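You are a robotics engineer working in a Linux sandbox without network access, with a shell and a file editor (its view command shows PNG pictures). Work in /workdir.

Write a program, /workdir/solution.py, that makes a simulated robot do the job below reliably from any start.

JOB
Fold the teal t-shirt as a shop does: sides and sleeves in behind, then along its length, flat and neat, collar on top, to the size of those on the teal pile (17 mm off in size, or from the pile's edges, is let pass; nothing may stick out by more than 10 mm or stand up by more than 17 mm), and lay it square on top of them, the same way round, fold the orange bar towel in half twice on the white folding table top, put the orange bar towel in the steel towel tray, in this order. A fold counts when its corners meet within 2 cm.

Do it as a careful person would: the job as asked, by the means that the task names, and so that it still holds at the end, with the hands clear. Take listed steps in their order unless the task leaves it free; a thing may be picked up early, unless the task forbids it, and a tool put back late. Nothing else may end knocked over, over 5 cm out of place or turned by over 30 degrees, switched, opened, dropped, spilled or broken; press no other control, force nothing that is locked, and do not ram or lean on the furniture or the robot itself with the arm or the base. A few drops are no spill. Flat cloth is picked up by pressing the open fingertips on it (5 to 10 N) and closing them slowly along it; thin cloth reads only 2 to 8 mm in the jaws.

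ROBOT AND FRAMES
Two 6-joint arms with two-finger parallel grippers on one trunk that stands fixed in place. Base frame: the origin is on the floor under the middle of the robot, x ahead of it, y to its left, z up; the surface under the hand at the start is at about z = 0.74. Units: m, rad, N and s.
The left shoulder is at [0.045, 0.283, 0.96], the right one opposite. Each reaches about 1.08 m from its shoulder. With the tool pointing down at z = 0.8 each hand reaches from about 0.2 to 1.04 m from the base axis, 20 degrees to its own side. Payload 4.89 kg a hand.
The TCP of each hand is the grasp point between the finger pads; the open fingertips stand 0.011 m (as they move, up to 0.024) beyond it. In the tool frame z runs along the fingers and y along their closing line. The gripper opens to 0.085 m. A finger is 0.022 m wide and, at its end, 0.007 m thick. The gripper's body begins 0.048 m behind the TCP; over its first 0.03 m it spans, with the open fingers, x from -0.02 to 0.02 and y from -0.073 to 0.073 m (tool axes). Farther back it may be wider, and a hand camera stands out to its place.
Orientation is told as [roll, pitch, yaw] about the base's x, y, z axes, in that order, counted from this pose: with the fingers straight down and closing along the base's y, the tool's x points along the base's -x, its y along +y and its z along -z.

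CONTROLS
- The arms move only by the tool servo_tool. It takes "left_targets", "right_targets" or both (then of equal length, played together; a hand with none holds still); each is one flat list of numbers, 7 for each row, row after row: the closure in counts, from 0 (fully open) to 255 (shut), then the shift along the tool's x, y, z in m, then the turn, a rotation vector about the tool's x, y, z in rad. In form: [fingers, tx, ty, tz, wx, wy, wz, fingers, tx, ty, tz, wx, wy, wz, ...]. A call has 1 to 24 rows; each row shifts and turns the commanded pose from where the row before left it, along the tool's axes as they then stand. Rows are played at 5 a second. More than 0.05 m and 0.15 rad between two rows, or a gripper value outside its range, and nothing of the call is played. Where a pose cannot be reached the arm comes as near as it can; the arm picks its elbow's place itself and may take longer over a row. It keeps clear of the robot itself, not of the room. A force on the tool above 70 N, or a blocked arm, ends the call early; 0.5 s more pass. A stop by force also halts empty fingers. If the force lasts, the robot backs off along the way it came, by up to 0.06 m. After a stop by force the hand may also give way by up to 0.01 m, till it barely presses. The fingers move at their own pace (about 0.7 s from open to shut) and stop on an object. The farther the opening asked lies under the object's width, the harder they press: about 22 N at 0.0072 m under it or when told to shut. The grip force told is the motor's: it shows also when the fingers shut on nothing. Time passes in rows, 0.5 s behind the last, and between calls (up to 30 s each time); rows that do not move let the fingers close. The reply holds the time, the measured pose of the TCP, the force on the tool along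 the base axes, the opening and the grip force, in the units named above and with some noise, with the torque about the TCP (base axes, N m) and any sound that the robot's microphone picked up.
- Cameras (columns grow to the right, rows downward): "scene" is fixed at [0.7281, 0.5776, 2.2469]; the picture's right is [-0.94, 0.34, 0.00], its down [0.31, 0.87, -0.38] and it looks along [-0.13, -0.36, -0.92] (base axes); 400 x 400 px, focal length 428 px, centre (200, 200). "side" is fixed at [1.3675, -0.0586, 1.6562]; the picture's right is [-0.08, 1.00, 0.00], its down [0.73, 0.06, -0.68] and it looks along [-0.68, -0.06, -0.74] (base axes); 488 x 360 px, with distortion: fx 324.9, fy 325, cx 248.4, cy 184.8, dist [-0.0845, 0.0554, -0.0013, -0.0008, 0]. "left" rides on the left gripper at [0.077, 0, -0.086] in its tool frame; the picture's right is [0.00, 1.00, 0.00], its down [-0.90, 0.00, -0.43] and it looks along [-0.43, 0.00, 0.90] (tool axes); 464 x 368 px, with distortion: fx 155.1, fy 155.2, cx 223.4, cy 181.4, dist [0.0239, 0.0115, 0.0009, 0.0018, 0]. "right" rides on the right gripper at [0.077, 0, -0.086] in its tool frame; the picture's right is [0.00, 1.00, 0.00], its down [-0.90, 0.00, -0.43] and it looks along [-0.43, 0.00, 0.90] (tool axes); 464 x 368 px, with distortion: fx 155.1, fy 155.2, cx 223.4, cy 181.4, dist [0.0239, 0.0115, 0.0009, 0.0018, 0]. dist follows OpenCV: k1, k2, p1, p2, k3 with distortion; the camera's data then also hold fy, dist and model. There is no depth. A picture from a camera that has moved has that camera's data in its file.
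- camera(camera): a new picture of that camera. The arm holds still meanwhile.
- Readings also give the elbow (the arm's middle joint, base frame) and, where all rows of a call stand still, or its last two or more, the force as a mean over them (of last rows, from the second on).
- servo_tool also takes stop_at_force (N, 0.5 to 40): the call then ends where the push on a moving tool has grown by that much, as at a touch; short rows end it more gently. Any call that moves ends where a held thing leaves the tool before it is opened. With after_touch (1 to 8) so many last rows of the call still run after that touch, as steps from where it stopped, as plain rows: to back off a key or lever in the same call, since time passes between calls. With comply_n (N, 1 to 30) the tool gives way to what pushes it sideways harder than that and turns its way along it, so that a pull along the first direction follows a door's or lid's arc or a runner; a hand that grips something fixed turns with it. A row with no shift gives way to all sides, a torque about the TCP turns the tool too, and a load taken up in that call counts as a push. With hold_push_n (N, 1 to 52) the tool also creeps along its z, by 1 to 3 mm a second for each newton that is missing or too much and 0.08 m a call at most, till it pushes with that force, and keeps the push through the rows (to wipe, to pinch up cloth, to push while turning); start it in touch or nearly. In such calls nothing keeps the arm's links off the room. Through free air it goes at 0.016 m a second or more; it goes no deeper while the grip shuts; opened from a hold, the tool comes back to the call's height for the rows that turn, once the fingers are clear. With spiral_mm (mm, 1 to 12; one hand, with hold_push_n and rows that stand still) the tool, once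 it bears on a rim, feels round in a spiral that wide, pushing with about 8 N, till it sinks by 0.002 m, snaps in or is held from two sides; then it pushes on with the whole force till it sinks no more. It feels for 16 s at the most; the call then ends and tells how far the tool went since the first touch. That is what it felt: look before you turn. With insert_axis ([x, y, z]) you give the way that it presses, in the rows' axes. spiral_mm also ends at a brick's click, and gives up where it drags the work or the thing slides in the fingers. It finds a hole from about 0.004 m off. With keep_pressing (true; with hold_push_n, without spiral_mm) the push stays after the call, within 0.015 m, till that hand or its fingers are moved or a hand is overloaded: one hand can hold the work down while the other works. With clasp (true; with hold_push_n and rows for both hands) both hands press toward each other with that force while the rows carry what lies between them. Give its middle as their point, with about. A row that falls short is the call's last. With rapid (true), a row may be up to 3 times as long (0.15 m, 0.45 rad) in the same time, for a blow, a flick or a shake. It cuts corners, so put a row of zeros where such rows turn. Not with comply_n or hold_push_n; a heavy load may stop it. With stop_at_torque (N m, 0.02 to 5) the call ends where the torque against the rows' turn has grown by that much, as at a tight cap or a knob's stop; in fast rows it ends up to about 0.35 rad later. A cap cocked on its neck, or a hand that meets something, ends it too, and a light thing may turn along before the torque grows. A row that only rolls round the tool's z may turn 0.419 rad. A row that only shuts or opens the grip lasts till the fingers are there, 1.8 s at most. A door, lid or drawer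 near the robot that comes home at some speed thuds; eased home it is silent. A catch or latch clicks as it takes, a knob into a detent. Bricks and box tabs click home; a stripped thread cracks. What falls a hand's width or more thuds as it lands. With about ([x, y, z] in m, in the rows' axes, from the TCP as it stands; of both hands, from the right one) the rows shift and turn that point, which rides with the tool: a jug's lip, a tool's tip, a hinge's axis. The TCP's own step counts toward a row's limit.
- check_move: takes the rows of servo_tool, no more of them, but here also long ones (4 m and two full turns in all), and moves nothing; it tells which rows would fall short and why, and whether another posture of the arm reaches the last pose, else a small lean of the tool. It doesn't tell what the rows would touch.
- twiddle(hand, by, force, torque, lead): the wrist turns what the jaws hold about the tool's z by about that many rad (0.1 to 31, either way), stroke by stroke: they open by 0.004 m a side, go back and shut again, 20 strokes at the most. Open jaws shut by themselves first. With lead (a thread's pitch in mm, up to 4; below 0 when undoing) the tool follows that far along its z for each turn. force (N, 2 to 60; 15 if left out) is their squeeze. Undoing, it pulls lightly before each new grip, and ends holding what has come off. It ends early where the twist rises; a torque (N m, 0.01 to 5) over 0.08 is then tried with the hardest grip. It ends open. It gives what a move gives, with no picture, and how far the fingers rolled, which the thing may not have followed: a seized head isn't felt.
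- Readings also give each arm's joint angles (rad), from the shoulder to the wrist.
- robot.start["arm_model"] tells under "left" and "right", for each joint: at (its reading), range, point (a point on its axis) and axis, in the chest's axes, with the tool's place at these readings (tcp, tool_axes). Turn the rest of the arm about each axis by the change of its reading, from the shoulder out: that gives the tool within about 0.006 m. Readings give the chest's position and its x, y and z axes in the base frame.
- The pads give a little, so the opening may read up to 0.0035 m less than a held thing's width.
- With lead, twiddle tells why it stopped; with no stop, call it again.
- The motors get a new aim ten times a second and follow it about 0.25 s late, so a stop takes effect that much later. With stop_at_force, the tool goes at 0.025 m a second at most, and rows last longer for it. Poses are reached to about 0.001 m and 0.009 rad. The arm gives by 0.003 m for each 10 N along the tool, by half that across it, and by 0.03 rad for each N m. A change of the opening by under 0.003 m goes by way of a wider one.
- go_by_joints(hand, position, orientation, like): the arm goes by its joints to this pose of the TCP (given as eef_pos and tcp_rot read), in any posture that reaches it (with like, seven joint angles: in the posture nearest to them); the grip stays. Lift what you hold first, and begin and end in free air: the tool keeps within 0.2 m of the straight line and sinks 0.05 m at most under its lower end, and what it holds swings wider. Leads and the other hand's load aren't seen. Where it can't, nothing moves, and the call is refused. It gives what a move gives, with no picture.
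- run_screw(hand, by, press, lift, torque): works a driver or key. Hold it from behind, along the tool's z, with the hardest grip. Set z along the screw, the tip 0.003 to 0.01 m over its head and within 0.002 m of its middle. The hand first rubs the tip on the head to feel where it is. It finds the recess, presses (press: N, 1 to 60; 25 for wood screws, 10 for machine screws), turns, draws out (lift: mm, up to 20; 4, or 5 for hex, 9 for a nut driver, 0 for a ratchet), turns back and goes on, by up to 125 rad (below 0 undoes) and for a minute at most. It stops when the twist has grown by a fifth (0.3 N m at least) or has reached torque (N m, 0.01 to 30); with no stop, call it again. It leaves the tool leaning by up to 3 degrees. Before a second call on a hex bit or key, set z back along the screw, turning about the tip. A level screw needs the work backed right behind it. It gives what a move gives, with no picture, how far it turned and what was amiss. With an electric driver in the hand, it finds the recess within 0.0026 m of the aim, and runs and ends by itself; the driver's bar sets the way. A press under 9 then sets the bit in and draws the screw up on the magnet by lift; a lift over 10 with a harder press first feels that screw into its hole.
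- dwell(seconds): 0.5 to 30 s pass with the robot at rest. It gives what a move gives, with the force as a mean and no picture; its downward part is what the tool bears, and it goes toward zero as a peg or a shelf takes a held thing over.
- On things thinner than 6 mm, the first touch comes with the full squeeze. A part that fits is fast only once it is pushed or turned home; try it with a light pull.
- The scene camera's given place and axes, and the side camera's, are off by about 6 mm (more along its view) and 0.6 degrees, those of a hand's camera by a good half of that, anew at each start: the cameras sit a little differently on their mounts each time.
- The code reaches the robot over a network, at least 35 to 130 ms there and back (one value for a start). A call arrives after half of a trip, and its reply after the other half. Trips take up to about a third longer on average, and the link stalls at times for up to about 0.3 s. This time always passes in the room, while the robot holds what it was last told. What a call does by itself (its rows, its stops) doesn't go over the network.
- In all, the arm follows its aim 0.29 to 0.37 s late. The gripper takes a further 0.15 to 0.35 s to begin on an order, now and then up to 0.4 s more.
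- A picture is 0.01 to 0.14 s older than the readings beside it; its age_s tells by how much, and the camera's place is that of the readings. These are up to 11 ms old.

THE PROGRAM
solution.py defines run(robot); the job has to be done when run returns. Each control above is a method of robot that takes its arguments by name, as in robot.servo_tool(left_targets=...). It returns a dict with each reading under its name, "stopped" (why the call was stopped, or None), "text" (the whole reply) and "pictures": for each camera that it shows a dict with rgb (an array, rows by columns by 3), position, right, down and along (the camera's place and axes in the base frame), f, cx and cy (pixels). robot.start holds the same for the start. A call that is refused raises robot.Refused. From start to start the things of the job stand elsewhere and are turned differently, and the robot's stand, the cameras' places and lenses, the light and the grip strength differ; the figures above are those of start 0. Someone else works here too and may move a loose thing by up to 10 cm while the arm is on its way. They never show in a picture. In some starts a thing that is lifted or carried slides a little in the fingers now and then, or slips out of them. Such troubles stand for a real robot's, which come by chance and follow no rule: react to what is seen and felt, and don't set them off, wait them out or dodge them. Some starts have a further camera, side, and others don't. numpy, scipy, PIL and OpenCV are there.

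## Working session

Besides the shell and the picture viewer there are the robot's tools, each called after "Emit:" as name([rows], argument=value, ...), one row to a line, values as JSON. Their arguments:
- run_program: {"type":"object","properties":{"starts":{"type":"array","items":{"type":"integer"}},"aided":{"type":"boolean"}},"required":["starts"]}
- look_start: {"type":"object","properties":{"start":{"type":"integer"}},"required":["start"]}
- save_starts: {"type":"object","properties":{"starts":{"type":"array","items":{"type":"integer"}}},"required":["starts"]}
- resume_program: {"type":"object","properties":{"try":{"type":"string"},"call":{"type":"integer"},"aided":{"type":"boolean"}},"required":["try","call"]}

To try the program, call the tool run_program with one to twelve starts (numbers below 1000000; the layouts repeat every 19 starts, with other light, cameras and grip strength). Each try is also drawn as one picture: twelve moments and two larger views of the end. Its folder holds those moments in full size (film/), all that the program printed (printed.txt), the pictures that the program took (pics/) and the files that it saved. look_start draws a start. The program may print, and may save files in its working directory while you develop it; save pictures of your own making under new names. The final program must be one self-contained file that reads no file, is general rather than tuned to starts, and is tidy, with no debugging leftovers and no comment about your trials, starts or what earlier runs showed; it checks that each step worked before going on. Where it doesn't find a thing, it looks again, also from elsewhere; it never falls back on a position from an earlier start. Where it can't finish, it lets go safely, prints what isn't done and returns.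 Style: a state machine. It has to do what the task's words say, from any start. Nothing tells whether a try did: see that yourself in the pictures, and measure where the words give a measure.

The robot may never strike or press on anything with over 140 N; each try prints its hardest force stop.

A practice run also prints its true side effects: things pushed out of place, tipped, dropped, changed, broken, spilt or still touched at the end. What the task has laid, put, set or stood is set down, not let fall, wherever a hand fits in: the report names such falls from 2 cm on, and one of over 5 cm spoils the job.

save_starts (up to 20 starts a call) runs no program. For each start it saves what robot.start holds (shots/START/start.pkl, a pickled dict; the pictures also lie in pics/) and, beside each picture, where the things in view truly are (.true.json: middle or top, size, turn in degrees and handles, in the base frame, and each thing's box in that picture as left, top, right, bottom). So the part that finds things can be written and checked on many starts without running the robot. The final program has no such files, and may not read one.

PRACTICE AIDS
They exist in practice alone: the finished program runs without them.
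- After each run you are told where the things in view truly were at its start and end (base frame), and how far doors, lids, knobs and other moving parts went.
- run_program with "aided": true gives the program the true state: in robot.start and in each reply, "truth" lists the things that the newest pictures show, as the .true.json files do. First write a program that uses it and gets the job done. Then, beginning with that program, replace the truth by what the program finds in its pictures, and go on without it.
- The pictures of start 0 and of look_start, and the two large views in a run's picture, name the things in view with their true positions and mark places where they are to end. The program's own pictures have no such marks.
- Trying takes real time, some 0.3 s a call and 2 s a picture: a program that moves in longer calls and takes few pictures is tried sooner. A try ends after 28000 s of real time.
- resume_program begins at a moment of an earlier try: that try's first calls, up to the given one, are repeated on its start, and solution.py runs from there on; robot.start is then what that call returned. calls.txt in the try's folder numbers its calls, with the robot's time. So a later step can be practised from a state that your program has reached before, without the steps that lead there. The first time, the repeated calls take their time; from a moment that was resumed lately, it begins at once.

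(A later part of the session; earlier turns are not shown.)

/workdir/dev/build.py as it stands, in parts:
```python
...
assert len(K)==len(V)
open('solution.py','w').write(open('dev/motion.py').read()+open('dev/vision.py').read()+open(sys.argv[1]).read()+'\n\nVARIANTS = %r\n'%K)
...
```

View /workdir/dev/o.png

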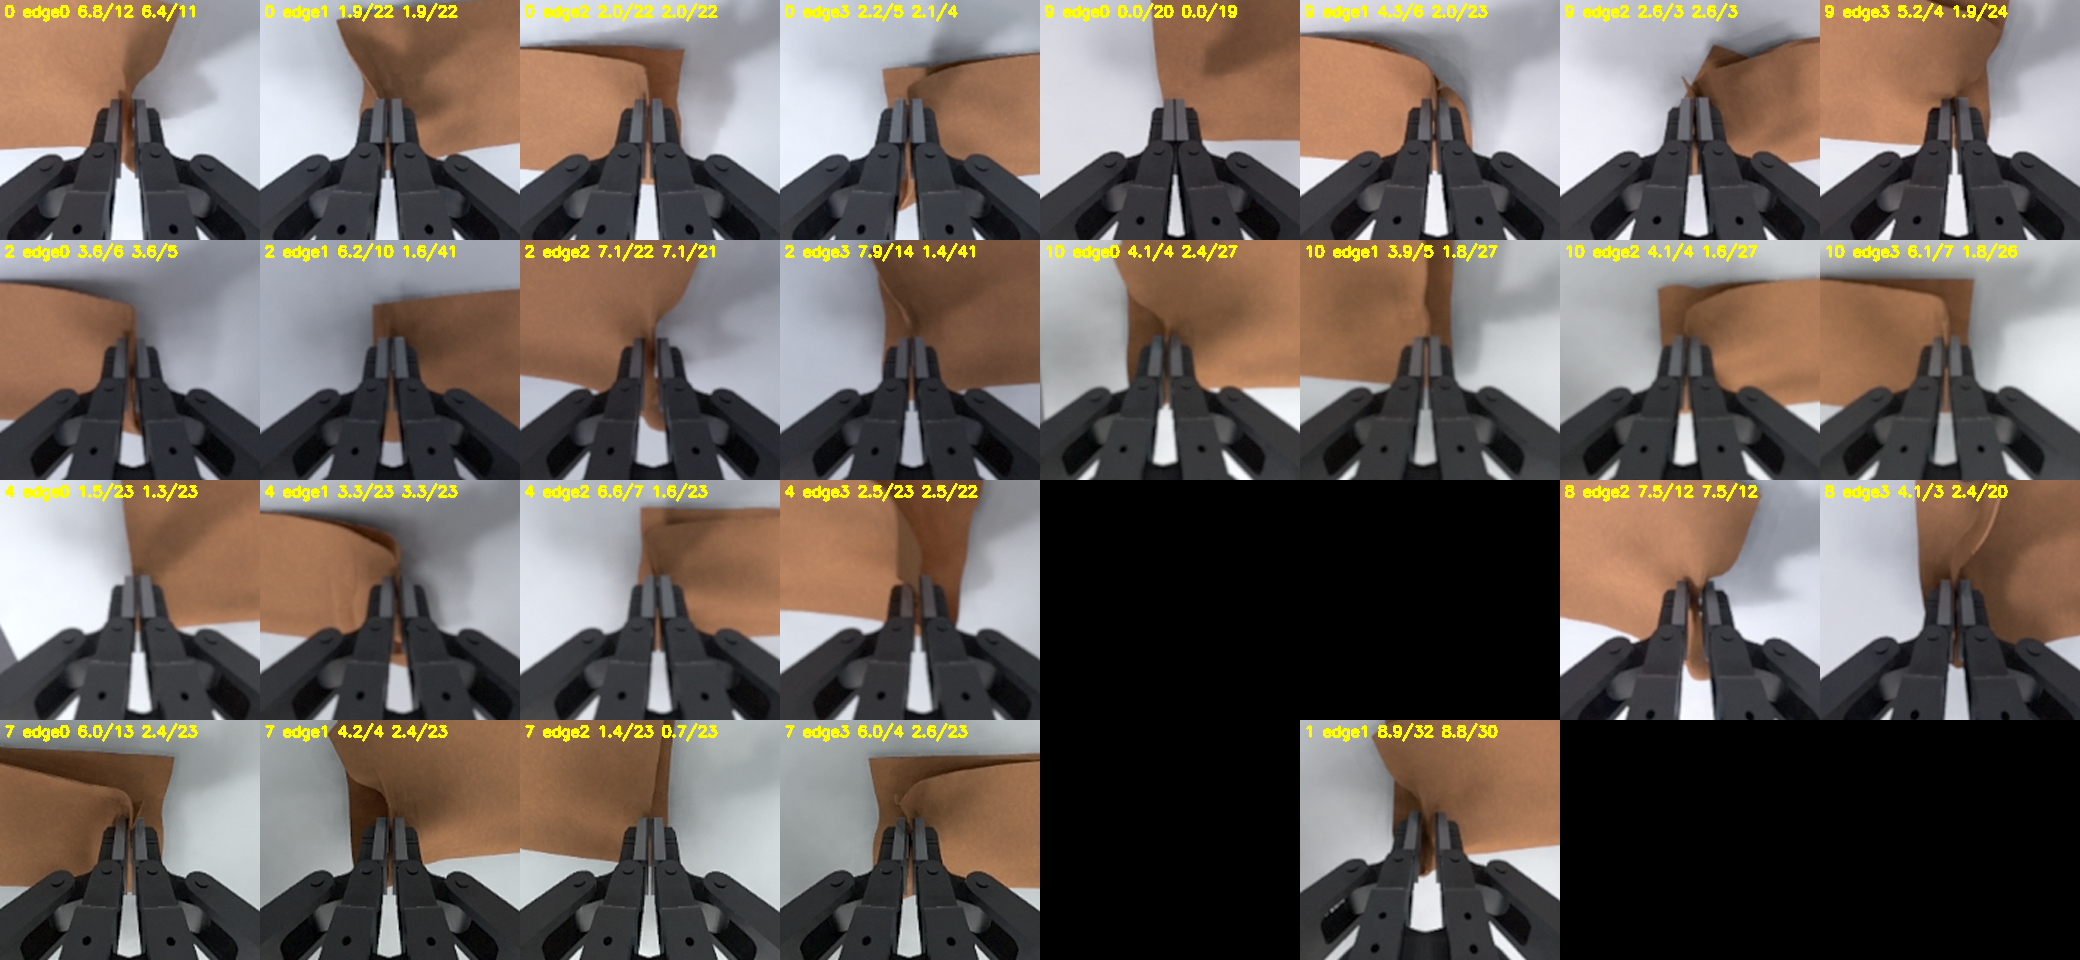

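View /workdir/dev/m.png

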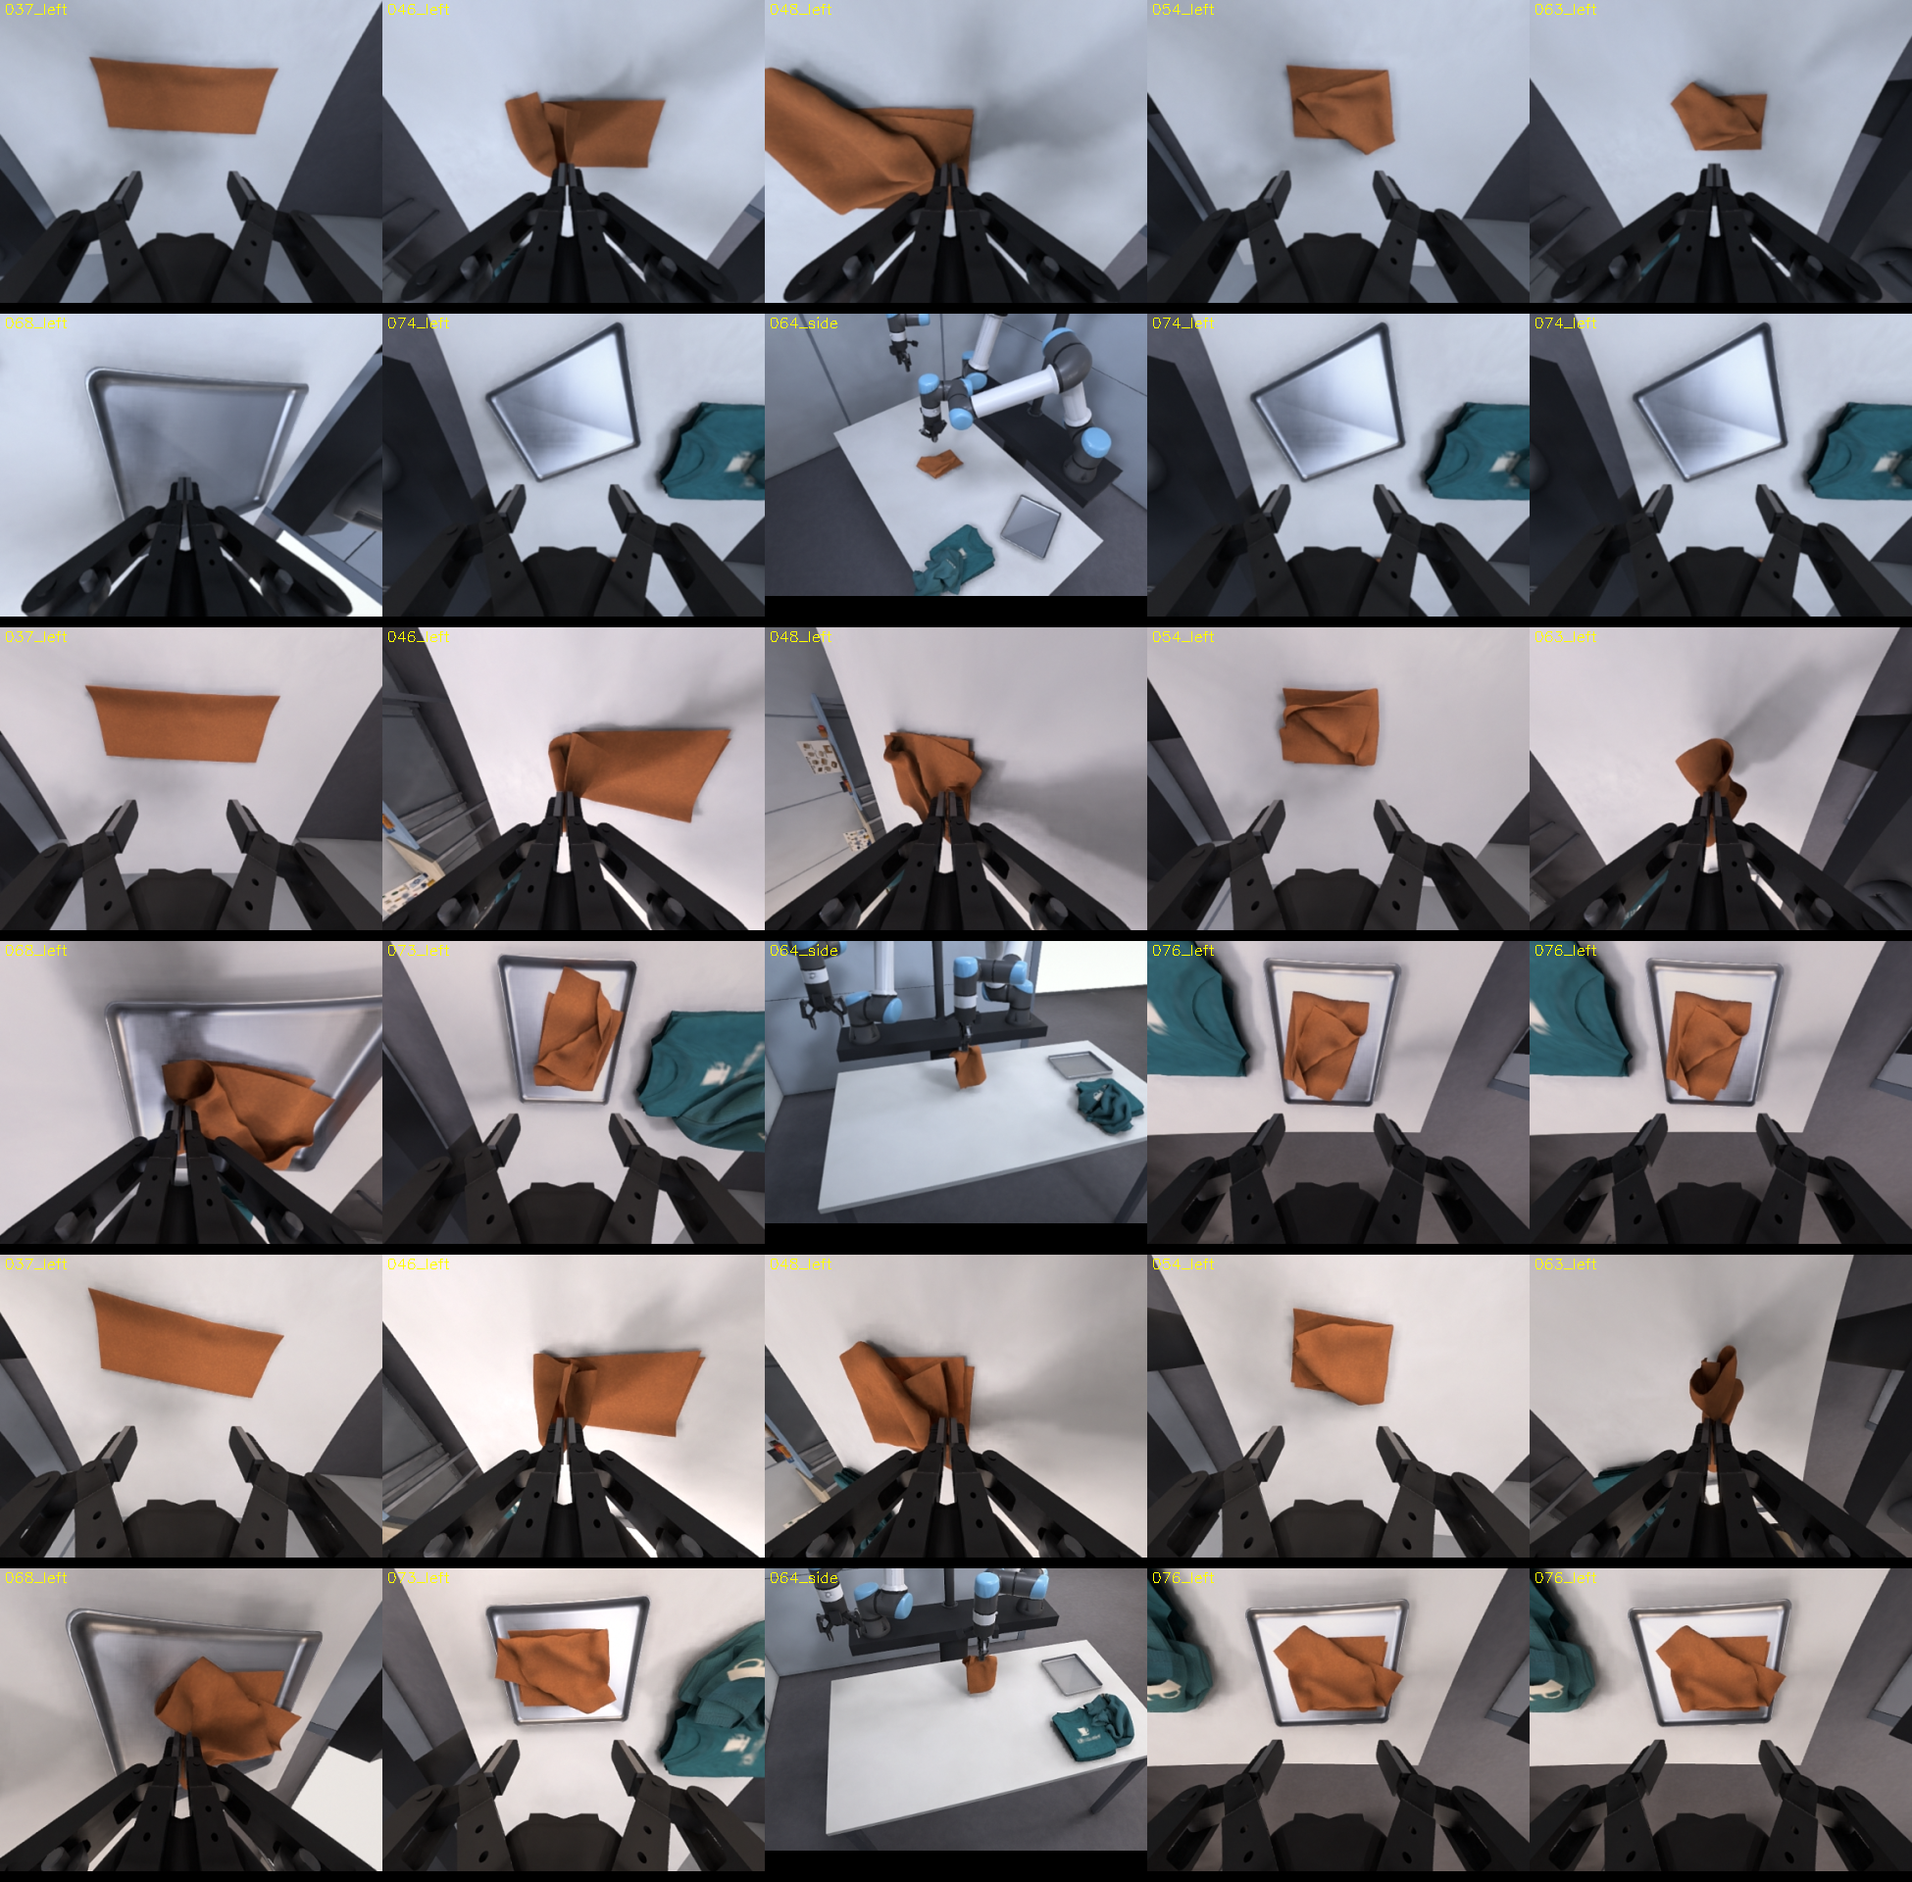

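```bash
cd /workdir && python3 - <<'E'
m=open('dev/motion.py').read()
m=m.replace('''        self.reply = self.robot.camera(camera=camera)
        return self.reply["pictures"][camera]''','''        self.reply = {**self.reply, **self.robot.camera(camera=camera)}
        return self.reply["pictures"][camera]''')
open('dev/motion.py','w').write(m)
src=open('dev/e5.py').read()
a=src.index('    k = V["k"]'); b=src.index('def run(robot)')
new='''    A.park()
    e = -fit.along
    yaws = {h: closing_yaw(e, -SIDE[h] * np.pi / 2) for h in HANDS}
    spots = {ph: fit.origin + o * (0.0645 - V["ia"]), oh: fit.origin - o * (0.0645 - V.get("ib", 0.02))}
    wa, wb = V["wa"], V["wb"]; top = TABLE + 0.003
    A.go({h: [pose(spots[h], 0.87, yaws[h], w), pose(spots[h], top + 0.02, yaws[h], w, firm=1)] for h, w in ((ph, wa), (oh, wb))})
    A.go({ph: [A.changed(ph, (top - A.at[ph][2]) * UP)]}, step=0.011)
    close(A, [ph], wa, dict(close="timed14", push=5)); show(A, "pinchA", [ph])
    L = V["L"]
    if L: A.go({ph: [A.changed(ph, L * UP)]}, step=0.011)
    A.picture(oh)
    A.go({oh: [A.changed(oh, (TABLE + V["hb"] - A.at[oh][2]) * UP)]}, step=0.011)
    if V["hb"] < 0.004: close(A, [oh], wb, dict(close="timed14", push=3))
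    else: A.play({oh: [A.at[oh], A.changed(oh, width=0)]})
    show(A, "pinchB", [oh])
    if A.width(oh) < 0.001:
        A.play({oh: [A.at[oh], A.changed(oh, 0.01 * UP, 0.04), A.changed(oh, 0.01 * UP, 0.04)]})
        A.go({oh: [A.changed(oh, (top - A.at[oh][2]) * UP)]}, step=0.011)
        close(A, [oh], 0.04, dict(close="timed14", push=4)); show(A, "pinchB2", [oh])
    A.go({h: [pose(spots[h], TABLE + 0.06, yaws[h], 0)] for h in HANDS}, step=0.02); show(A, "up")
    A.picture(oh)
    end = V["endlean"]
    path = [(0, 0.1, 0), (-0.07, 0.185, 0), (0.08, 0.04, end), (0.11, 0.03 - 0.02 * end, end)]
    A.go({h: [pose(spots[h] + d * e, TABLE + z, yaws[h], 0, k * e) for d, z, k in path] for h in HANDS}, step=0.033); show(A, "laid")
    release(A, HANDS, 0.025, 0.01 * e)
    fit = box_of(survey(A, ph, fit.origin + 0.05 * e, "orange", 0.747, 0.25), 0.168, 0.129, [heading(e)])
    e = fit.along
    y = closing_yaw(e, heading(o))
    q, w = edge_spot(fit.origin + e * 0.084, e, V["ca"], 0.012)
    if V["c"] is None:
        A.go({ph: [pose(q, 0.87, y, w), pose(q, TABLE + 0.03, y, w)]})
        A.go({ph: [pose(q, TABLE + 0.003, y, w, 0.08 * e)]}, step=0.011)
        A.play({ph: [A.at[ph], A.changed(ph, 0.002 * UP, 0)]}); show(A, "pinch", [ph])
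    else:
        gather(A, ph, q, y, w, out=e, top=TABLE + 0.005, **V["c"])
    q = A.at[ph][:2]
    A.go({ph: [pose(q, TABLE + 0.045, y, 0)]}, step=0.02); A.picture(ph)
    A.go({ph: [pose(q - 0.02 * e, TABLE + 0.08, y, 0), pose(q - 0.06 * e, TABLE + 0.19, y, 0)]}, step=0.03); show(A, "up", [ph])
    A.picture(ph); A.picture("side")
    turn = wrap(ta - fit.angle, np.pi)
    if abs(y + turn) > 2.3: turn -= np.pi * np.sign(turn)
    d = direction(fit.angle + turn); y += turn
    A.go({ph: [pose(tray - 0.14 * d, TABLE + 0.19, y, 0)]}, step=0.033)
    lean = d * V.get("traylean", 0)
    A.go({ph: [pose(tray - 0.14 * d, TABLE + 0.145, y, 0), pose(tray - 0.08 * d, TABLE + 0.135, y, 0), pose(tray + 0.03 * d, TABLE + 0.04, y, 0, lean), pose(tray + 0.055 * d, TABLE + 0.025, y, 0, lean)]}, step=0.025); show(A, "laid", [ph])
    A.picture(ph)
    release(A, [ph], 0.035, 0.0 * d)
    survey(A, ph, tray, "orange", 0.75, 0.25)
    A.park()


'''
open('dev/e6.py','w').write(src[:a]+new+src[b:])
E
python3 dev/build.py dev/e6.py "{s:dict(span=0.145,ia=[0.01,0.016][i%2],wa=[0.05,0.06][i//6],**[dict(L=0,hb=0.006,wb=0.05),dict(L=0,hb=0.002,wb=0.035),dict(L=0.02,hb=0.012,wb=0.05)][i%3],endlean=[0.5,0.0][i//2%2],ca=[0.035,0.045][i//3%2],c=[None,dict(push=4),dict(push=4,tilt=0.1,anchor=1),dict(push=7,anchor=-1)][i%4],traylean=[0,0.4][i//4%2]) for i,s in enumerate([0,1,2,4,6,7,8,9,10,12,13,14])}" && python3 dev/t6.py "[0,1,2,4,6,7,8,9,10,12,13,14]"; python3 dev/mont.py dev/m.png 4 0.8 runs/007_start6/film/0[4-9]* runs/007_start6/film/1*
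```

```text
[0, 1, 2, 4, 6, 7, 8, 9, 10, 12, 13, 14]
MOCK tight 0.03597917252535552 [array([0.22643616]), array([0.25401154])]
MOCK tight 0.03599439440465919 [array([0.23572105]), array([0.26394035])]
MOCK tight 0.035950117084517265 [array([0.24288634]), array([0.27168315])]
MOCK tight 0.0356596892233182 [array([0.24770232]), array([0.27705704])]
MOCK tight 0.03607672693866216 [array([0.24872649]), array([0.27705704])]
MOCK tight 0.037008893129784816 [array([0.24957623]), array([0.27705704])]
MOCK tight 0.037008893129784816 [array([0.24957623]), array([0.27705704])]
MOCK tight 0.03696957024103701 [array([0.24924131]), array([0.27705704])]
MOCK tight 0.037008893129784816 [array([0.24957623]), array([0.27705704])]
MOCK tight 0.03696957024103701 [array([0.24924131]), array([0.27705704])]
MOCK tight 0.037008893129784816 [array([0.24957623]), array([0.27705704])]
MOCK tight 0.03696957024103701 [array([0.24924131]), array([0.27705704])]
MOCK tight 0.037008893129784816 [array([0.24957623]), array([0.27705704])]
MOCK tight 0.03696957024103701 [array([0.24924131]), array([0.27705704])]
MOCK tight 0.037008893129784816 [array([0.24957623]), array([0.27705704])]
MOCK tight 0.03696957024103701 [array([0.24924131]), array([0.27705704])]
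MOCK tight 0.037008893129784816 [array([0.24957623]), array([0.27705704])]
MOCK tight 0.03696957024103701 [array([0.24924131]), array([0.27705704])]
MOCK tight 0.037008893129784816 [array([0.24957623]), array([0.27705704])]
MOCK tight 0.036259257079279496 [array([0.24957623]), array([0.27807928])]
MOCK tight 0.03599067720510677 [array([0.24957623]), array([0.27915745])]
MOCK tight 0.03599067720510677 [array([0.24957623]), array([0.27915745])]
MOCK tight 0.03598553670272168 [array([0.24790912]), array([0.27717714])]
MOCK tight 0.03599712726218913 [array([0.24562042]), array([0.27461159])]
MOCK tight 0.03596889062923143 [array([0.24267378]), array([0.27143982])]
MOCK tight 0.03600033264619152 [array([0.23886629]), array([0.26731656])]
MOCK tight 0.035955412456991916 [array([0.23433178]), array([0.26246366])]
MOCK tight 0.03599875286059848 [array([0.21568196]), array([0.24073758])]
MOCK tight 0.035999028114756394 [array([0.19635519]), array([0.21851524])]
MOCK tight 0.03599927961953973 [array([0.17644404]), array([0.19586805])]
MOCK tight 0.035999788518704785 [array([0.15599832]), array([0.17283872])]
MOCK tight 0.03599964900250844 [array([0.19538798]), array([0.21841935])]
MOCK tight 0.035999849872635 [array([0.23338942]), array([0.26326263])]
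MOCK tight 0.03599852356440612 [array([0.26959716]), array([0.28999956])]
MOCK tight 0.035998703764522834 [array([0.29346359]), array([0.24783277])]
MOCK tight 0.03599919739444602 [array([0.26234971]), array([0.20783937])]
MOCK tight 0.03599945728652685 [array([0.23469615]), array([0.17079842])]
MOCK tight 0.03599829192514293 [array([0.21120056]), array([0.13770741])]
MOCK tight 0.03599831339751495 [array([0.2021491]), array([0.12451503])]
MOCK tight 0.03599732165450379 [array([0.19359474]), array([0.11173764])]
MOCK tight 0.03599732165450379 [array([0.19359474]), array([0.11173764])]
MOCK tight 0.039336481213347076 [array([0.18454148]), array([0.09876517])]
START 0 calls 50 sim 117 cpu 2
MOCK tight 0.03596901357800537 [array([0.26491194]), array([0.20839479])]
MOCK tight 0.035988553285241455 [array([0.27481245]), array([0.21741765])]
MOCK tight 0.0359318629738735 [array([0.2824558]), array([0.22438064])]
MOCK tight 0.03555758404431609 [array([0.28757845]), array([0.22907088])]
MOCK tight 0.03599859530967426 [array([0.28757845]), array([0.23009471])]
MOCK tight 0.03710296971944186 [array([0.28757845]), array([0.23090072])]
MOCK tight 0.03710296971944186 [array([0.28757845]), array([0.23090072])]
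MOCK tight 0.037143616512514806 [array([0.28757845]), array([0.23056182])]
MOCK tight 0.03710296971944186 [array([0.28757845]), array([0.23090072])]
MOCK tight 0.037143616512514806 [array([0.28757845]), array([0.23056182])]
MOCK tight 0.03710296971944186 [array([0.28757845]), array([0.23090072])]
MOCK tight 0.037143616512514806 [array([0.28757845]), array([0.23056182])]
MOCK tight 0.03710296971944186 [array([0.28757845]), array([0.23090072])]
MOCK tight 0.037143616512514806 [array([0.28757845]), array([0.23056182])]
MOCK tight 0.03710296971944186 [array([0.28757845]), array([0.23090072])]
MOCK tight 0.037143616512514806 [array([0.28757845]), array([0.23056182])]
MOCK tight 0.03710296971944186 [array([0.28757845]), array([0.23090072])]
MOCK tight 0.037143616512514806 [array([0.28757845]), array([0.23056182])]
MOCK tight 0.03710296971944186 [array([0.28757845]), array([0.23090072])]
MOCK tight 0.03600790080770409 [array([0.28881484]), array([0.23090072])]
MOCK tight 0.03598184817924078 [array([0.29022939]), array([0.23090072])]
MOCK tight 0.03598184817924078 [array([0.29022939]), array([0.23090072])]
MOCK tight 0.03594220491523648 [array([0.28986815]), array([0.23090072])]
MOCK tight 0.03598184817924078 [array([0.29022939]), array([0.23090072])]
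MOCK tight 0.03594220491523648 [array([0.28986815]), array([0.23090072])]
MOCK tight 0.03598184817924078 [array([0.29022939]), array([0.23090072])]
MOCK tight 0.03594220491523648 [array([0.28986815]), array([0.23090072])]
MOCK tight 0.03598184817924078 [array([0.29022939]), array([0.23090072])]
MOCK tight 0.03594220491523648 [array([0.28986815]), array([0.23090072])]
MOCK tight 0.03598184817924078 [array([0.29022939]), array([0.23090072])]
MOCK tight 0.03594220491523648 [array([0.28986815]), array([0.23090072])]
MOCK tight 0.03598184817924078 [array([0.29022939]), array([0.23090072])]
MOCK tight 0.03594220491523648 [array([0.28986815]), array([0.23090072])]
MOCK tight 0.03598184817924078 [array([0.29022939]), array([0.23090072])]
MOCK tight 0.035977034488069166 [array([0.2882628]), array([0.22926188])]
MOCK tight 0.03599220990628361 [array([0.28560856]), array([0.22702977])]
MOCK tight 0.03595615733391128 [array([0.28222777]), array([0.22416761])]
MOCK tight 0.035996682378476426 [array([0.27816107]), array([0.22046077])]
MOCK tight 0.03593817651352325 [array([0.27331573]), array([0.2160499])]
MOCK tight 0.03599357621257691 [array([0.25312292]), array([0.19545939])]
MOCK tight 0.035994580697364005 [array([0.23230291]), array([0.17431975])]
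MOCK tight 0.03599376748245232 [array([0.21095342]), array([0.1527117])]
MOCK tight 0.03599320269406659 [array([0.18912557]), array([0.13067684])]
MOCK tight 0.03599393958373793 [array([0.23144732]), array([0.17421686])]
MOCK tight 0.03599314103569446 [array([0.27263202]), array([0.21677884])]
MOCK tight 0.03599351590099035 [array([0.28473569]), array([0.25799226])]
MOCK tight 0.035993382190932545 [array([0.24717032]), array([0.29740295])]
MOCK tight 0.03599260368954905 [array([0.21230806]), array([0.26254647])]
MOCK tight 0.03599275882173512 [array([0.18092234]), array([0.22853254])]
MOCK tight 0.03599083937324921 [array([0.15392896]), array([0.19836465])]
MOCK tight 0.03599156952396133 [array([0.14337951]), array([0.1862916])]
MOCK tight 0.035990940586005 [array([0.13334679]), array([0.17462254])]
MOCK tight 0.035990940586005 [array([0.13334679]), array([0.17462254])]
START 1 calls 52 sim 130 cpu 1
MOCK tight 0.03598783526008701 [array([0.22239997]), array([0.24970404])]
MOCK tight 0.036002955586027015 [array([0.23162239]), array([0.25955743])]
MOCK tight 0.035958576720117714 [array([0.23873838]), array([0.26723986])]
MOCK tight 0.035668047345526956 [array([0.24352059]), array([0.27257137])]
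MOCK tight 0.03608509245041703 [array([0.24453771]), array([0.27257137])]
MOCK tight 0.037017255389793315 [array([0.24538167]), array([0.27257137])]
MOCK tight 0.037017255389793315 [array([0.24538167]), array([0.27257137])]
MOCK tight 0.03697792390006991 [array([0.24504586]), array([0.27257137])]
MOCK tight 0.037017255389793315 [array([0.24538167]), array([0.27257137])]
MOCK tight 0.03697792390006991 [array([0.24504586]), array([0.27257137])]
MOCK tight 0.037017255389793315 [array([0.24538167]), array([0.27257137])]
MOCK tight 0.03697792390006991 [array([0.24504586]), array([0.27257137])]
MOCK tight 0.037017255389793315 [array([0.24538167]), array([0.27257137])]
MOCK tight 0.03697792390006991 [array([0.24504586]), array([0.27257137])]
MOCK tight 0.037017255389793315 [array([0.24538167]), array([0.27257137])]
MOCK tight 0.03697792390006991 [array([0.24504586]), array([0.27257137])]
MOCK tight 0.037017255389793315 [array([0.24538167]), array([0.27257137])]
MOCK tight 0.03697792390006991 [array([0.24504586]), array([0.27257137])]
MOCK tight 0.037017255389793315 [array([0.24538167]), array([0.27257137])]
MOCK tight 0.03614017519857294 [array([0.2446268]), array([0.27257137])]
MOCK tight 0.03599691983024526 [array([0.24405743]), array([0.27257137])]
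MOCK tight 0.03649726218125255 [array([0.24405743]), array([0.27379784])]
MOCK tight 0.03649726218125255 [array([0.24405743]), array([0.27379784])]
MOCK tight 0.03599636316348851 [array([0.24228289]), array([0.27189299])]
MOCK tight 0.036004076505048284 [array([0.24058529]), array([0.26971436])]
MOCK tight 0.03597575598817058 [array([0.23851011]), array([0.2670077])]
MOCK tight 0.03600734613014132 [array([0.23474602]), array([0.26292268])]
MOCK tight 0.03596252844857973 [array([0.23026]), array([0.25811374])]
MOCK tight 0.036005682926471196 [array([0.21160938]), array([0.23641644])]
MOCK tight 0.036005861973616944 [array([0.19228925]), array([0.21422818])]
MOCK tight 0.03600591230588741 [array([0.17239125]), array([0.19161977])]
MOCK tight 0.036005962638298035 [array([0.15196629]), array([0.16863492])]
MOCK tight 0.036006059157361 [array([0.1752332]), array([0.19498016])]
MOCK tight 0.03600615567658825 [array([0.1979699]), array([0.22100716])]
MOCK tight 0.03600625219597981 [array([0.22011821]), array([0.24667313])]
MOCK tight 0.03600634871553563 [array([0.24161294]), array([0.27192796])]
MOCK tight 0.03600644523525574 [array([0.26238119]), array([0.29671286])]
MOCK tight 0.036006541755140044 [array([0.28234182]), array([0.27604138])]
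MOCK tight 0.03600663827518869 [array([0.29559499]), array([0.25241625])]
MOCK tight 0.036005710142818066 [array([0.2729201]), array([0.22328901])]
MOCK tight 0.036005710142818066 [array([0.2729201]), array([0.22328901])]
MOCK tight 0.03934574858942181 [array([0.27099405]), array([0.22120935])]
START 2 calls 52 sim 124 cpu 1
MOCK tight 0.035972225047066216 [array([0.22776965]), array([0.25700135])]
MOCK tight 0.035991764754748724 [array([0.23694977]), array([0.26691132])]
MOCK tight 0.03593507444368269 [array([0.24398812]), array([0.2746146])]
MOCK tight 0.035560795513826605 [array([0.24861278]), array([0.27990423])]
MOCK tight 0.03600112923739763 [array([0.24963928]), array([0.27990423])]
MOCK tight 0.037105192610127714 [array([0.25042369]), array([0.27990423])]
MOCK tight 0.037105192610127714 [array([0.25042369]), array([0.27990423])]
MOCK tight 0.037065861958355685 [array([0.25008831]), array([0.27990423])]
MOCK tight 0.037105192610127714 [array([0.25042369]), array([0.27990423])]
MOCK tight 0.037065861958355685 [array([0.25008831]), array([0.27990423])]
MOCK tight 0.037105192610127714 [array([0.25042369]), array([0.27990423])]
MOCK tight 0.037065861958355685 [array([0.25008831]), array([0.27990423])]
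MOCK tight 0.037105192610127714 [array([0.25042369]), array([0.27990423])]
MOCK tight 0.037065861958355685 [array([0.25008831]), array([0.27990423])]
MOCK tight 0.037105192610127714 [array([0.25042369]), array([0.27990423])]
MOCK tight 0.037065861958355685 [array([0.25008831]), array([0.27990423])]
MOCK tight 0.037105192610127714 [array([0.25042369]), array([0.27990423])]
MOCK tight 0.037065861958355685 [array([0.25008831]), array([0.27990423])]
MOCK tight 0.037105192610127714 [array([0.25042369]), array([0.27990423])]
MOCK tight 0.03617965560909648 [array([0.25042369]), array([0.28092723])]
MOCK tight 0.035986466182795974 [array([0.25042369]), array([0.28205895])]
MOCK tight 0.035986466182795974 [array([0.25042369]), array([0.28205895])]
MOCK tight 0.03598059229171264 [array([0.24884823]), array([0.2800927])]
MOCK tight 0.035995698937018795 [array([0.24665199]), array([0.27754057])]
MOCK tight 0.035959729174680634 [array([0.24378716]), array([0.27437339])]
MOCK tight 0.03600023428952812 [array([0.24006079]), array([0.27028617])]
MOCK tight 0.035941708537299534 [array([0.23558672]), array([0.26545505])]
MOCK tight 0.03599689427253817 [array([0.21699104]), array([0.2436875])]
MOCK tight 0.03599760751676815 [array([0.19770572]), array([0.22142219])]
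MOCK tight 0.03599819255959675 [array([0.17783415]), array([0.1987366])]
MOCK tight 0.035998777602437894 [array([0.15742842]), array([0.17567516])]
MOCK tight 0.03599943328288147 [array([0.18067426]), array([0.2021043])]
MOCK tight 0.036000088963339706 [array([0.20338215]), array([0.22821778])]
MOCK tight 0.03600074464381265 [array([0.22549247]), array([0.25397234])]
MOCK tight 0.03600140032430025 [array([0.24693835]), array([0.27931721])]
MOCK tight 0.03600205600480256 [array([0.26764501]), array([0.29280742])]
MOCK tight 0.03600271168531952 [array([0.28752913]), array([0.26847213])]
MOCK tight 0.036003367365851226 [array([0.29050152]), array([0.24476044])]
MOCK tight 0.03600326280229075 [array([0.26792337]), array([0.2155157])]
MOCK tight 0.03600326280229075 [array([0.26792337]), array([0.2155157])]
START 4 calls 50 sim 120 cpu 1
MOCK tight 0.03598064126321144 [array([0.22643616]), array([0.25400844])]
MOCK tight 0.03599586314302795 [array([0.23572105]), array([0.26393731])]
MOCK tight 0.03595158582333308 [array([0.24288634]), array([0.2716802])]
MOCK tight 0.035661157962309155 [array([0.24770232]), array([0.27705419])]
MOCK tight 0.03607835713715308 [array([0.24872649]), array([0.27705419])]
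MOCK tight 0.03701054318027267 [array([0.24957623]), array([0.27705419])]
MOCK tight 0.03701054318027267 [array([0.24957623]), array([0.27705419])]
MOCK tight 0.036971208916984834 [array([0.24924131]), array([0.27705419])]
MOCK tight 0.03701054318027267 [array([0.24957623]), array([0.27705419])]
MOCK tight 0.036971208916984834 [array([0.24924131]), array([0.27705419])]
MOCK tight 0.03701054318027267 [array([0.24957623]), array([0.27705419])]
MOCK tight 0.036971208916984834 [array([0.24924131]), array([0.27705419])]
MOCK tight 0.03701054318027267 [array([0.24957623]), array([0.27705419])]
MOCK tight 0.036971208916984834 [array([0.24924131]), array([0.27705419])]
MOCK tight 0.03701054318027267 [array([0.24957623]), array([0.27705419])]
MOCK tight 0.036971208916984834 [array([0.24924131]), array([0.27705419])]
MOCK tight 0.03701054318027267 [array([0.24957623]), array([0.27705419])]
MOCK tight 0.036971208916984834 [array([0.24924131]), array([0.27705419])]
MOCK tight 0.03701054318027267 [array([0.24957623]), array([0.27705419])]
MOCK tight 0.03609140457791366 [array([0.24957623]), array([0.2782916])]
MOCK tight 0.03599007547736569 [array([0.24957623]), array([0.27953409])]
MOCK tight 0.03599007547736569 [array([0.24957623]), array([0.27953409])]
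MOCK tight 0.03603092771726064 [array([0.24957623]), array([0.27917437])]
< truncated lines 206-353 >
...[0.28206594])]
MOCK tight 0.035982018302774706 [array([0.25041803]), array([0.28242774])]
MOCK tight 0.036022976271522684 [array([0.25041803]), array([0.28206594])]
MOCK tight 0.035982018302774706 [array([0.25041803]), array([0.28242774])]
MOCK tight 0.03597689591445905 [array([0.24882938]), array([0.28043143])]
MOCK tight 0.035991772936287254 [array([0.24663197]), array([0.27775492])]
MOCK tight 0.03595543210048197 [array([0.24377289]), array([0.27437509])]
MOCK tight 0.03599591719110427 [array([0.24005029]), array([0.27028564])]
MOCK tight 0.03593737142043147 [array([0.23558034]), array([0.26545209])]
MOCK tight 0.035992553408643664 [array([0.21698474]), array([0.24368449])]
MOCK tight 0.03599326290281755 [array([0.19769951]), array([0.22141914])]
MOCK tight 0.03599384419557956 [array([0.17782803]), array([0.19873351])]
MOCK tight 0.035994425488354055 [array([0.15742238]), array([0.17567204])]
MOCK tight 0.03599508045500866 [array([0.18066813]), array([0.20210121])]
MOCK tight 0.03599573542167795 [array([0.20337592]), array([0.22821472])]
MOCK tight 0.03599639038836192 [array([0.22548615]), array([0.25396933])]
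MOCK tight 0.035997045355060577 [array([0.24693194]), array([0.27931425])]
MOCK tight 0.035997700321773914 [array([0.26763851]), array([0.29281032])]
MOCK tight 0.035998355288501906 [array([0.28752254]), array([0.26847497])]
MOCK tight 0.03599901025524461 [array([0.2905082]), array([0.24476319])]
MOCK tight 0.035998885692106415 [array([0.26793012]), array([0.2155184])]
MOCK tight 0.035998885692106415 [array([0.26793012]), array([0.2155184])]
START 9 calls 50 sim 122 cpu 1
MOCK tight 0.03596568905917217 [array([0.26049222]), array([0.20740874])]
MOCK tight 0.03598091093738002 [array([0.27042121]), array([0.21650706])]
MOCK tight 0.035936633616533604 [array([0.2781243]), array([0.22356153])]
MOCK tight 0.03564620575625486 [array([0.28337478]), array([0.22839006])]
MOCK tight 0.036064559246934504 [array([0.28337478]), array([0.22941184])]
MOCK tight 0.0369968989772449 [array([0.28337478]), array([0.23026494])]
MOCK tight 0.0369968989772449 [array([0.28337478]), array([0.23026494])]
MOCK tight 0.03703753305582467 [array([0.28337478]), array([0.22992638])]
MOCK tight 0.0369968989772449 [array([0.28337478]), array([0.23026494])]
MOCK tight 0.03703753305582467 [array([0.28337478]), array([0.22992638])]
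MOCK tight 0.0369968989772449 [array([0.28337478]), array([0.23026494])]
MOCK tight 0.03703753305582467 [array([0.28337478]), array([0.22992638])]
MOCK tight 0.0369968989772449 [array([0.28337478]), array([0.23026494])]
MOCK tight 0.03703753305582467 [array([0.28337478]), array([0.22992638])]
MOCK tight 0.0369968989772449 [array([0.28337478]), array([0.23026494])]
MOCK tight 0.03703753305582467 [array([0.28337478]), array([0.22992638])]
MOCK tight 0.0369968989772449 [array([0.28337478]), array([0.23026494])]
MOCK tight 0.03703753305582467 [array([0.28337478]), array([0.22992638])]
MOCK tight 0.0369968989772449 [array([0.28337478]), array([0.23026494])]
MOCK tight 0.03611964207707922 [array([0.28337478]), array([0.22947675])]
MOCK tight 0.0359750821822055 [array([0.28337478]), array([0.22878102])]
MOCK tight 0.0364741953231273 [array([0.284588]), array([0.22878102])]
MOCK tight 0.0364741953231273 [array([0.284588]), array([0.22878102])]
MOCK tight 0.03597322861642447 [array([0.28267777]), array([0.22708325])]
MOCK tight 0.035981373215194186 [array([0.2805746]), array([0.22537751])]
MOCK tight 0.03595362261201069 [array([0.27789956]), array([0.22333328])]
MOCK tight 0.03598517579808783 [array([0.27379761]), array([0.21958454])]
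MOCK tight 0.035940321127366344 [array([0.26893945]), array([0.21514705])]
MOCK tight 0.03598318890186667 [array([0.24882708]), array([0.19453636])]
MOCK tight 0.03598299147848439 [array([0.22809782]), array([0.17338833])]
MOCK tight 0.03598277027393474 [array([0.20684135]), array([0.15177681])]
MOCK tight 0.035982806412772884 [array([0.18510789]), array([0.12974338])]
MOCK tight 0.03598345678658905 [array([0.22731106]), array([0.17335558])]
MOCK tight 0.03598444643896468 [array([0.26837754]), array([0.21600686])]
MOCK tight 0.035983906729496785 [array([0.28910821]), array([0.25732489])]
MOCK tight 0.035984870321265246 [array([0.25165451]), array([0.29685775])]
MOCK tight 0.035986143099201125 [array([0.21688905]), array([0.26295088])]
MOCK tight 0.0359871768825148 [array([0.18557283]), array([0.22877801])]
MOCK tight 0.03598677918730309 [array([0.15860093]), array([0.19843272])]
MOCK tight 0.035987205513170785 [array([0.14810478]), array([0.18632546])]
MOCK tight 0.03598661870639134 [array([0.13812031]), array([0.17462105])]
MOCK tight 0.03598661870639134 [array([0.13812031]), array([0.17462105])]
MOCK tight 0.039326138882163415 [array([0.12765195]), array([0.16267613])]
START 10 calls 54 sim 129 cpu 2
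MOCK tight 0.03583360872167999 [array([0.22776365]), array([0.25690154])]
MOCK tight 0.03578218888155913 [array([0.23694379]), array([0.26676619])]
MOCK tight 0.035654550397839276 [array([0.24398219]), array([0.27442299])]
MOCK tight 0.035209364385537685 [array([0.24860692]), array([0.2796653])]
MOCK tight 0.03564466517110219 [array([0.24963345]), array([0.2796653])]
MOCK tight 0.03674726644991556 [array([0.25041789]), array([0.2796653])]
MOCK tight 0.03674726644991556 [array([0.25041789]), array([0.2796653])]
MOCK tight 0.03670693158542183 [array([0.25008251]), array([0.2796653])]
MOCK tight 0.03674726644991556 [array([0.25041789]), array([0.2796653])]
MOCK tight 0.03670693158542183 [array([0.25008251]), array([0.2796653])]
MOCK tight 0.03674726644991556 [array([0.25041789]), array([0.2796653])]
MOCK tight 0.03670693158542183 [array([0.25008251]), array([0.2796653])]
MOCK tight 0.03674726644991556 [array([0.25041789]), array([0.2796653])]
MOCK tight 0.03670693158542183 [array([0.25008251]), array([0.2796653])]
MOCK tight 0.03674726644991556 [array([0.25041789]), array([0.2796653])]
MOCK tight 0.03670693158542183 [array([0.25008251]), array([0.2796653])]
MOCK tight 0.03674726644991556 [array([0.25041789]), array([0.2796653])]
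MOCK tight 0.03670693158542183 [array([0.25008251]), array([0.2796653])]
MOCK tight 0.03674726644991556 [array([0.25041789]), array([0.2796653])]
MOCK tight 0.03580579887639405 [array([0.25041789]), array([0.28067726])]
MOCK tight 0.035599368327254306 [array([0.25041789]), array([0.2817985])]
MOCK tight 0.035599368327254306 [array([0.25041789]), array([0.2817985])]
MOCK tight 0.03562978787687535 [array([0.24884222]), array([0.27985581])]
MOCK tight 0.03568117027837032 [array([0.24664598]), array([0.27732726])]
MOCK tight 0.035681491023942115 [array([0.24378122]), array([0.27418355])]
MOCK tight 0.03576176622518588 [array([0.24004012]), array([0.27010428])]
MOCK tight 0.03574302392612575 [array([0.23555084]), array([0.26528017])]
MOCK tight 0.03585828299440536 [array([0.21693697]), array([0.24351893])]
MOCK tight 0.03591915448276257 [array([0.19762965]), array([0.22125377])]
MOCK tight 0.03597821112031264 [array([0.17773094]), array([0.19856123])]
MOCK tight 0.03603751919593302 [array([0.15729158]), array([0.17548397])]
MOCK tight 0.03596709246050348 [array([0.1965836]), array([0.22112355])]
MOCK tight 0.03589406498200213 [array([0.23446623]), array([0.26602354])]
MOCK tight 0.03582119386374678 [array([0.27053543]), array([0.28718228])]
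MOCK tight 0.035746846669028116 [array([0.29268681]), array([0.24496219])]
MOCK tight 0.0356709475781841 [array([0.261759]), array([0.20492266])]
MOCK tight 0.035595133910526135 [array([0.2343166]), array([0.16784879])]
MOCK tight 0.03551645994038367 [array([0.21105935]), array([0.13475071])]
MOCK tight 0.03548222855923678 [array([0.20205127]), array([0.12152104])]
MOCK tight 0.03544662845877112 [array([0.19354233]), array([0.10870738])]
MOCK tight 0.03544662845877112 [array([0.19354233]), array([0.10870738])]
MOCK tight 0.03975799579315956 [array([0.18398617]), array([0.09528963])]
START 12 calls 51 sim 125 cpu 2
MOCK tight 0.03598004851982945 [array([0.22643752]), array([0.25400926])]
MOCK tight 0.0359952703996338 [array([0.23572243]), array([0.26393815])]
MOCK tight 0.035950993079934025 [array([0.24288773]), array([0.27168104])]
MOCK tight 0.03566056521893491 [array([0.24770373]), array([0.27705504])]
MOCK tight 0.03607776645338138 [array([0.2487279]), array([0.27705504])]
MOCK tight 0.03700995305580896 [array([0.24957765]), array([0.27705504])]
MOCK tight 0.03700995305580896 [array([0.24957765]), array([0.27705504])]
MOCK tight 0.036970621051324655 [array([0.24924273]), array([0.27705504])]
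MOCK tight 0.03700995305580896 [array([0.24957765]), array([0.27705504])]
MOCK tight 0.036970621051324655 [array([0.24924273]), array([0.27705504])]
MOCK tight 0.03700995305580896 [array([0.24957765]), array([0.27705504])]
MOCK tight 0.036970621051324655 [array([0.24924273]), array([0.27705504])]
MOCK tight 0.03700995305580896 [array([0.24957765]), array([0.27705504])]
MOCK tight 0.036970621051324655 [array([0.24924273]), array([0.27705504])]
MOCK tight 0.03700995305580896 [array([0.24957765]), array([0.27705504])]
MOCK tight 0.036970621051324655 [array([0.24924273]), array([0.27705504])]
MOCK tight 0.03700995305580896 [array([0.24957765]), array([0.27705504])]
MOCK tight 0.036970621051324655 [array([0.24924273]), array([0.27705504])]
MOCK tight 0.03700995305580896 [array([0.24957765]), array([0.27705504])]
MOCK tight 0.036090813690539604 [array([0.24957765]), array([0.27829245])]
MOCK tight 0.035989482755791814 [array([0.24957765]), array([0.27953495])]
MOCK tight 0.035989482755791814 [array([0.24957765]), array([0.27953495])]
MOCK tight 0.036030333122423965 [array([0.24957765]), array([0.27917523])]
MOCK tight 0.035989482755791814 [array([0.24957765]), array([0.27953495])]
MOCK tight 0.036030333122423965 [array([0.24957765]), array([0.27917523])]
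MOCK tight 0.035989482755791814 [array([0.24957765]), array([0.27953495])]
MOCK tight 0.036030333122423965 [array([0.24957765]), array([0.27917523])]
MOCK tight 0.035989482755791814 [array([0.24957765]), array([0.27953495])]
MOCK tight 0.036030333122423965 [array([0.24957765]), array([0.27917523])]
MOCK tight 0.035989482755791814 [array([0.24957765]), array([0.27953495])]
MOCK tight 0.036030333122423965 [array([0.24957765]), array([0.27917523])]
MOCK tight 0.035989482755791814 [array([0.24957765]), array([0.27953495])]
MOCK tight 0.036030333122423965 [array([0.24957765]), array([0.27917523])]
MOCK tight 0.035989482755791814 [array([0.24957765]), array([0.27953495])]
MOCK tight 0.035985461045531 [array([0.24790004]), array([0.27751958])]
MOCK tight 0.035997160951238706 [array([0.24561055]), array([0.27482683])]
MOCK tight 0.03596819224713036 [array([0.24266991]), array([0.27144001])]
MOCK tight 0.03599961421635845 [array([0.23887375]), array([0.267326])]
MOCK tight 0.03595376416402544 [array([0.23435069]), array([0.26248277])]
MOCK tight 0.03599696792678534 [array([0.21571162]), array([0.24076947])]
MOCK tight 0.03599719625408807 [array([0.19639836]), array([0.21856294])]
MOCK tight 0.035997295866360586 [array([0.17650344]), array([0.19593479])]
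MOCK tight 0.03599739547863357 [array([0.15607841]), array([0.17292922])]
MOCK tight 0.035997421851497714 [array([0.17933441]), array([0.19928761])]
MOCK tight 0.03599744822436244 [array([0.20205637]), array([0.22532685])]
MOCK tight 0.035997474597227665 [array([0.22418538]), array([0.25100369])]
MOCK tight 0.03599750097009347 [array([0.24565536]), array([0.27626743])]
MOCK tight 0.035997527342959725 [array([0.26639241]), array([0.29594148])]
MOCK tight 0.03599755371582659 [array([0.28631422]), array([0.27169324])]
MOCK tight 0.03599758008869395 [array([0.29167035]), array([0.24807062])]
MOCK tight 0.03599651865396301 [array([0.26909694]), array([0.21898428])]
MOCK tight 0.03599651865396301 [array([0.26909694]), array([0.21898428])]
MOCK tight 0.03933649962852404 [array([0.26720471]), array([0.21693793])]
START 13 calls 50 sim 121 cpu 1
MOCK tight 0.035975905891258715 [array([0.22776422]), array([0.25699702])]
MOCK tight 0.03599544559700497 [array([0.23694425]), array([0.26690704])]
MOCK tight 0.035938755283977115 [array([0.24398253]), array([0.2746104])]
MOCK tight 0.035564476352043524 [array([0.24860714]), array([0.27990013])]
MOCK tight 0.03600496397375103 [array([0.24963363]), array([0.27990013])]
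MOCK tight 0.037109088013004644 [array([0.25041803]), array([0.27990013])]
MOCK tight 0.037109088013004644 [array([0.25041803]), array([0.27990013])]
MOCK tight 0.03706974474596537 [array([0.25008266]), array([0.27990013])]
MOCK tight 0.037109088013004644 [array([0.25041803]), array([0.27990013])]
MOCK tight 0.03706974474596537 [array([0.25008266]), array([0.27990013])]
MOCK tight 0.037109088013004644 [array([0.25041803]), array([0.27990013])]
MOCK tight 0.03706974474596537 [array([0.25008266]), array([0.27990013])]
MOCK tight 0.037109088013004644 [array([0.25041803]), array([0.27990013])]
MOCK tight 0.03706974474596537 [array([0.25008266]), array([0.27990013])]
MOCK tight 0.037109088013004644 [array([0.25041803]), array([0.27990013])]
MOCK tight 0.03706974474596537 [array([0.25008266]), array([0.27990013])]
MOCK tight 0.037109088013004644 [array([0.25041803]), array([0.27990013])]
MOCK tight 0.03706974474596537 [array([0.25008266]), array([0.27990013])]
MOCK tight 0.037109088013004644 [array([0.25041803]), array([0.27990013])]
MOCK tight 0.03605692928120952 [array([0.24971773]), array([0.27990013])]
MOCK tight 0.03598888219381958 [array([0.24930237]), array([0.27990013])]
MOCK tight 0.036487115621797885 [array([0.24930237]), array([0.28111985])]
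MOCK tight 0.036487115621797885 [array([0.24930237]), array([0.28111985])]
MOCK tight 0.035985880797164756 [array([0.24752483]), array([0.27924405])]
MOCK tight 0.035997262813125104 [array([0.24583327]), array([0.27708438])]
MOCK tight 0.03596079293086175 [array([0.24375249]), array([0.27438523])]
MOCK tight 0.0360014659566319 [array([0.24004004]), array([0.27028988])]
MOCK tight 0.03594283485409228 [array([0.23557974]), array([0.26545061])]
MOCK tight 0.035998083097507856 [array([0.21698411]), array([0.24368301])]
MOCK tight 0.035998858843843747 [array([0.19769885]), array([0.22141765])]
MOCK tight 0.0359995063887571 [array([0.17782734]), array([0.19873202])]
MOCK tight 0.03600015393368298 [array([0.15742167]), array([0.17567054])]
MOCK tight 0.03600072246814968 [array([0.18066744]), array([0.20209973])]
MOCK tight 0.03600129100263114 [array([0.20337526]), array([0.22821326])]
MOCK tight 0.036001859537127236 [array([0.22548551]), array([0.25396788])]
MOCK tight 0.036002428071638067 [array([0.24693133]), array([0.27931282])]
MOCK tight 0.03600299660616358 [array([0.26763793]), array([0.29281173])]
MOCK tight 0.036003565140703804 [array([0.287522]), array([0.26847636])]
MOCK tight 0.03600413367525871 [array([0.2905087]), array([0.24476456])]
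MOCK tight 0.03600386911031845 [array([0.26793062]), array([0.21551969])]
MOCK tight 0.03600386911031845 [array([0.26793062]), array([0.21551969])]
START 14 calls 51 sim 123 cpu 2
```

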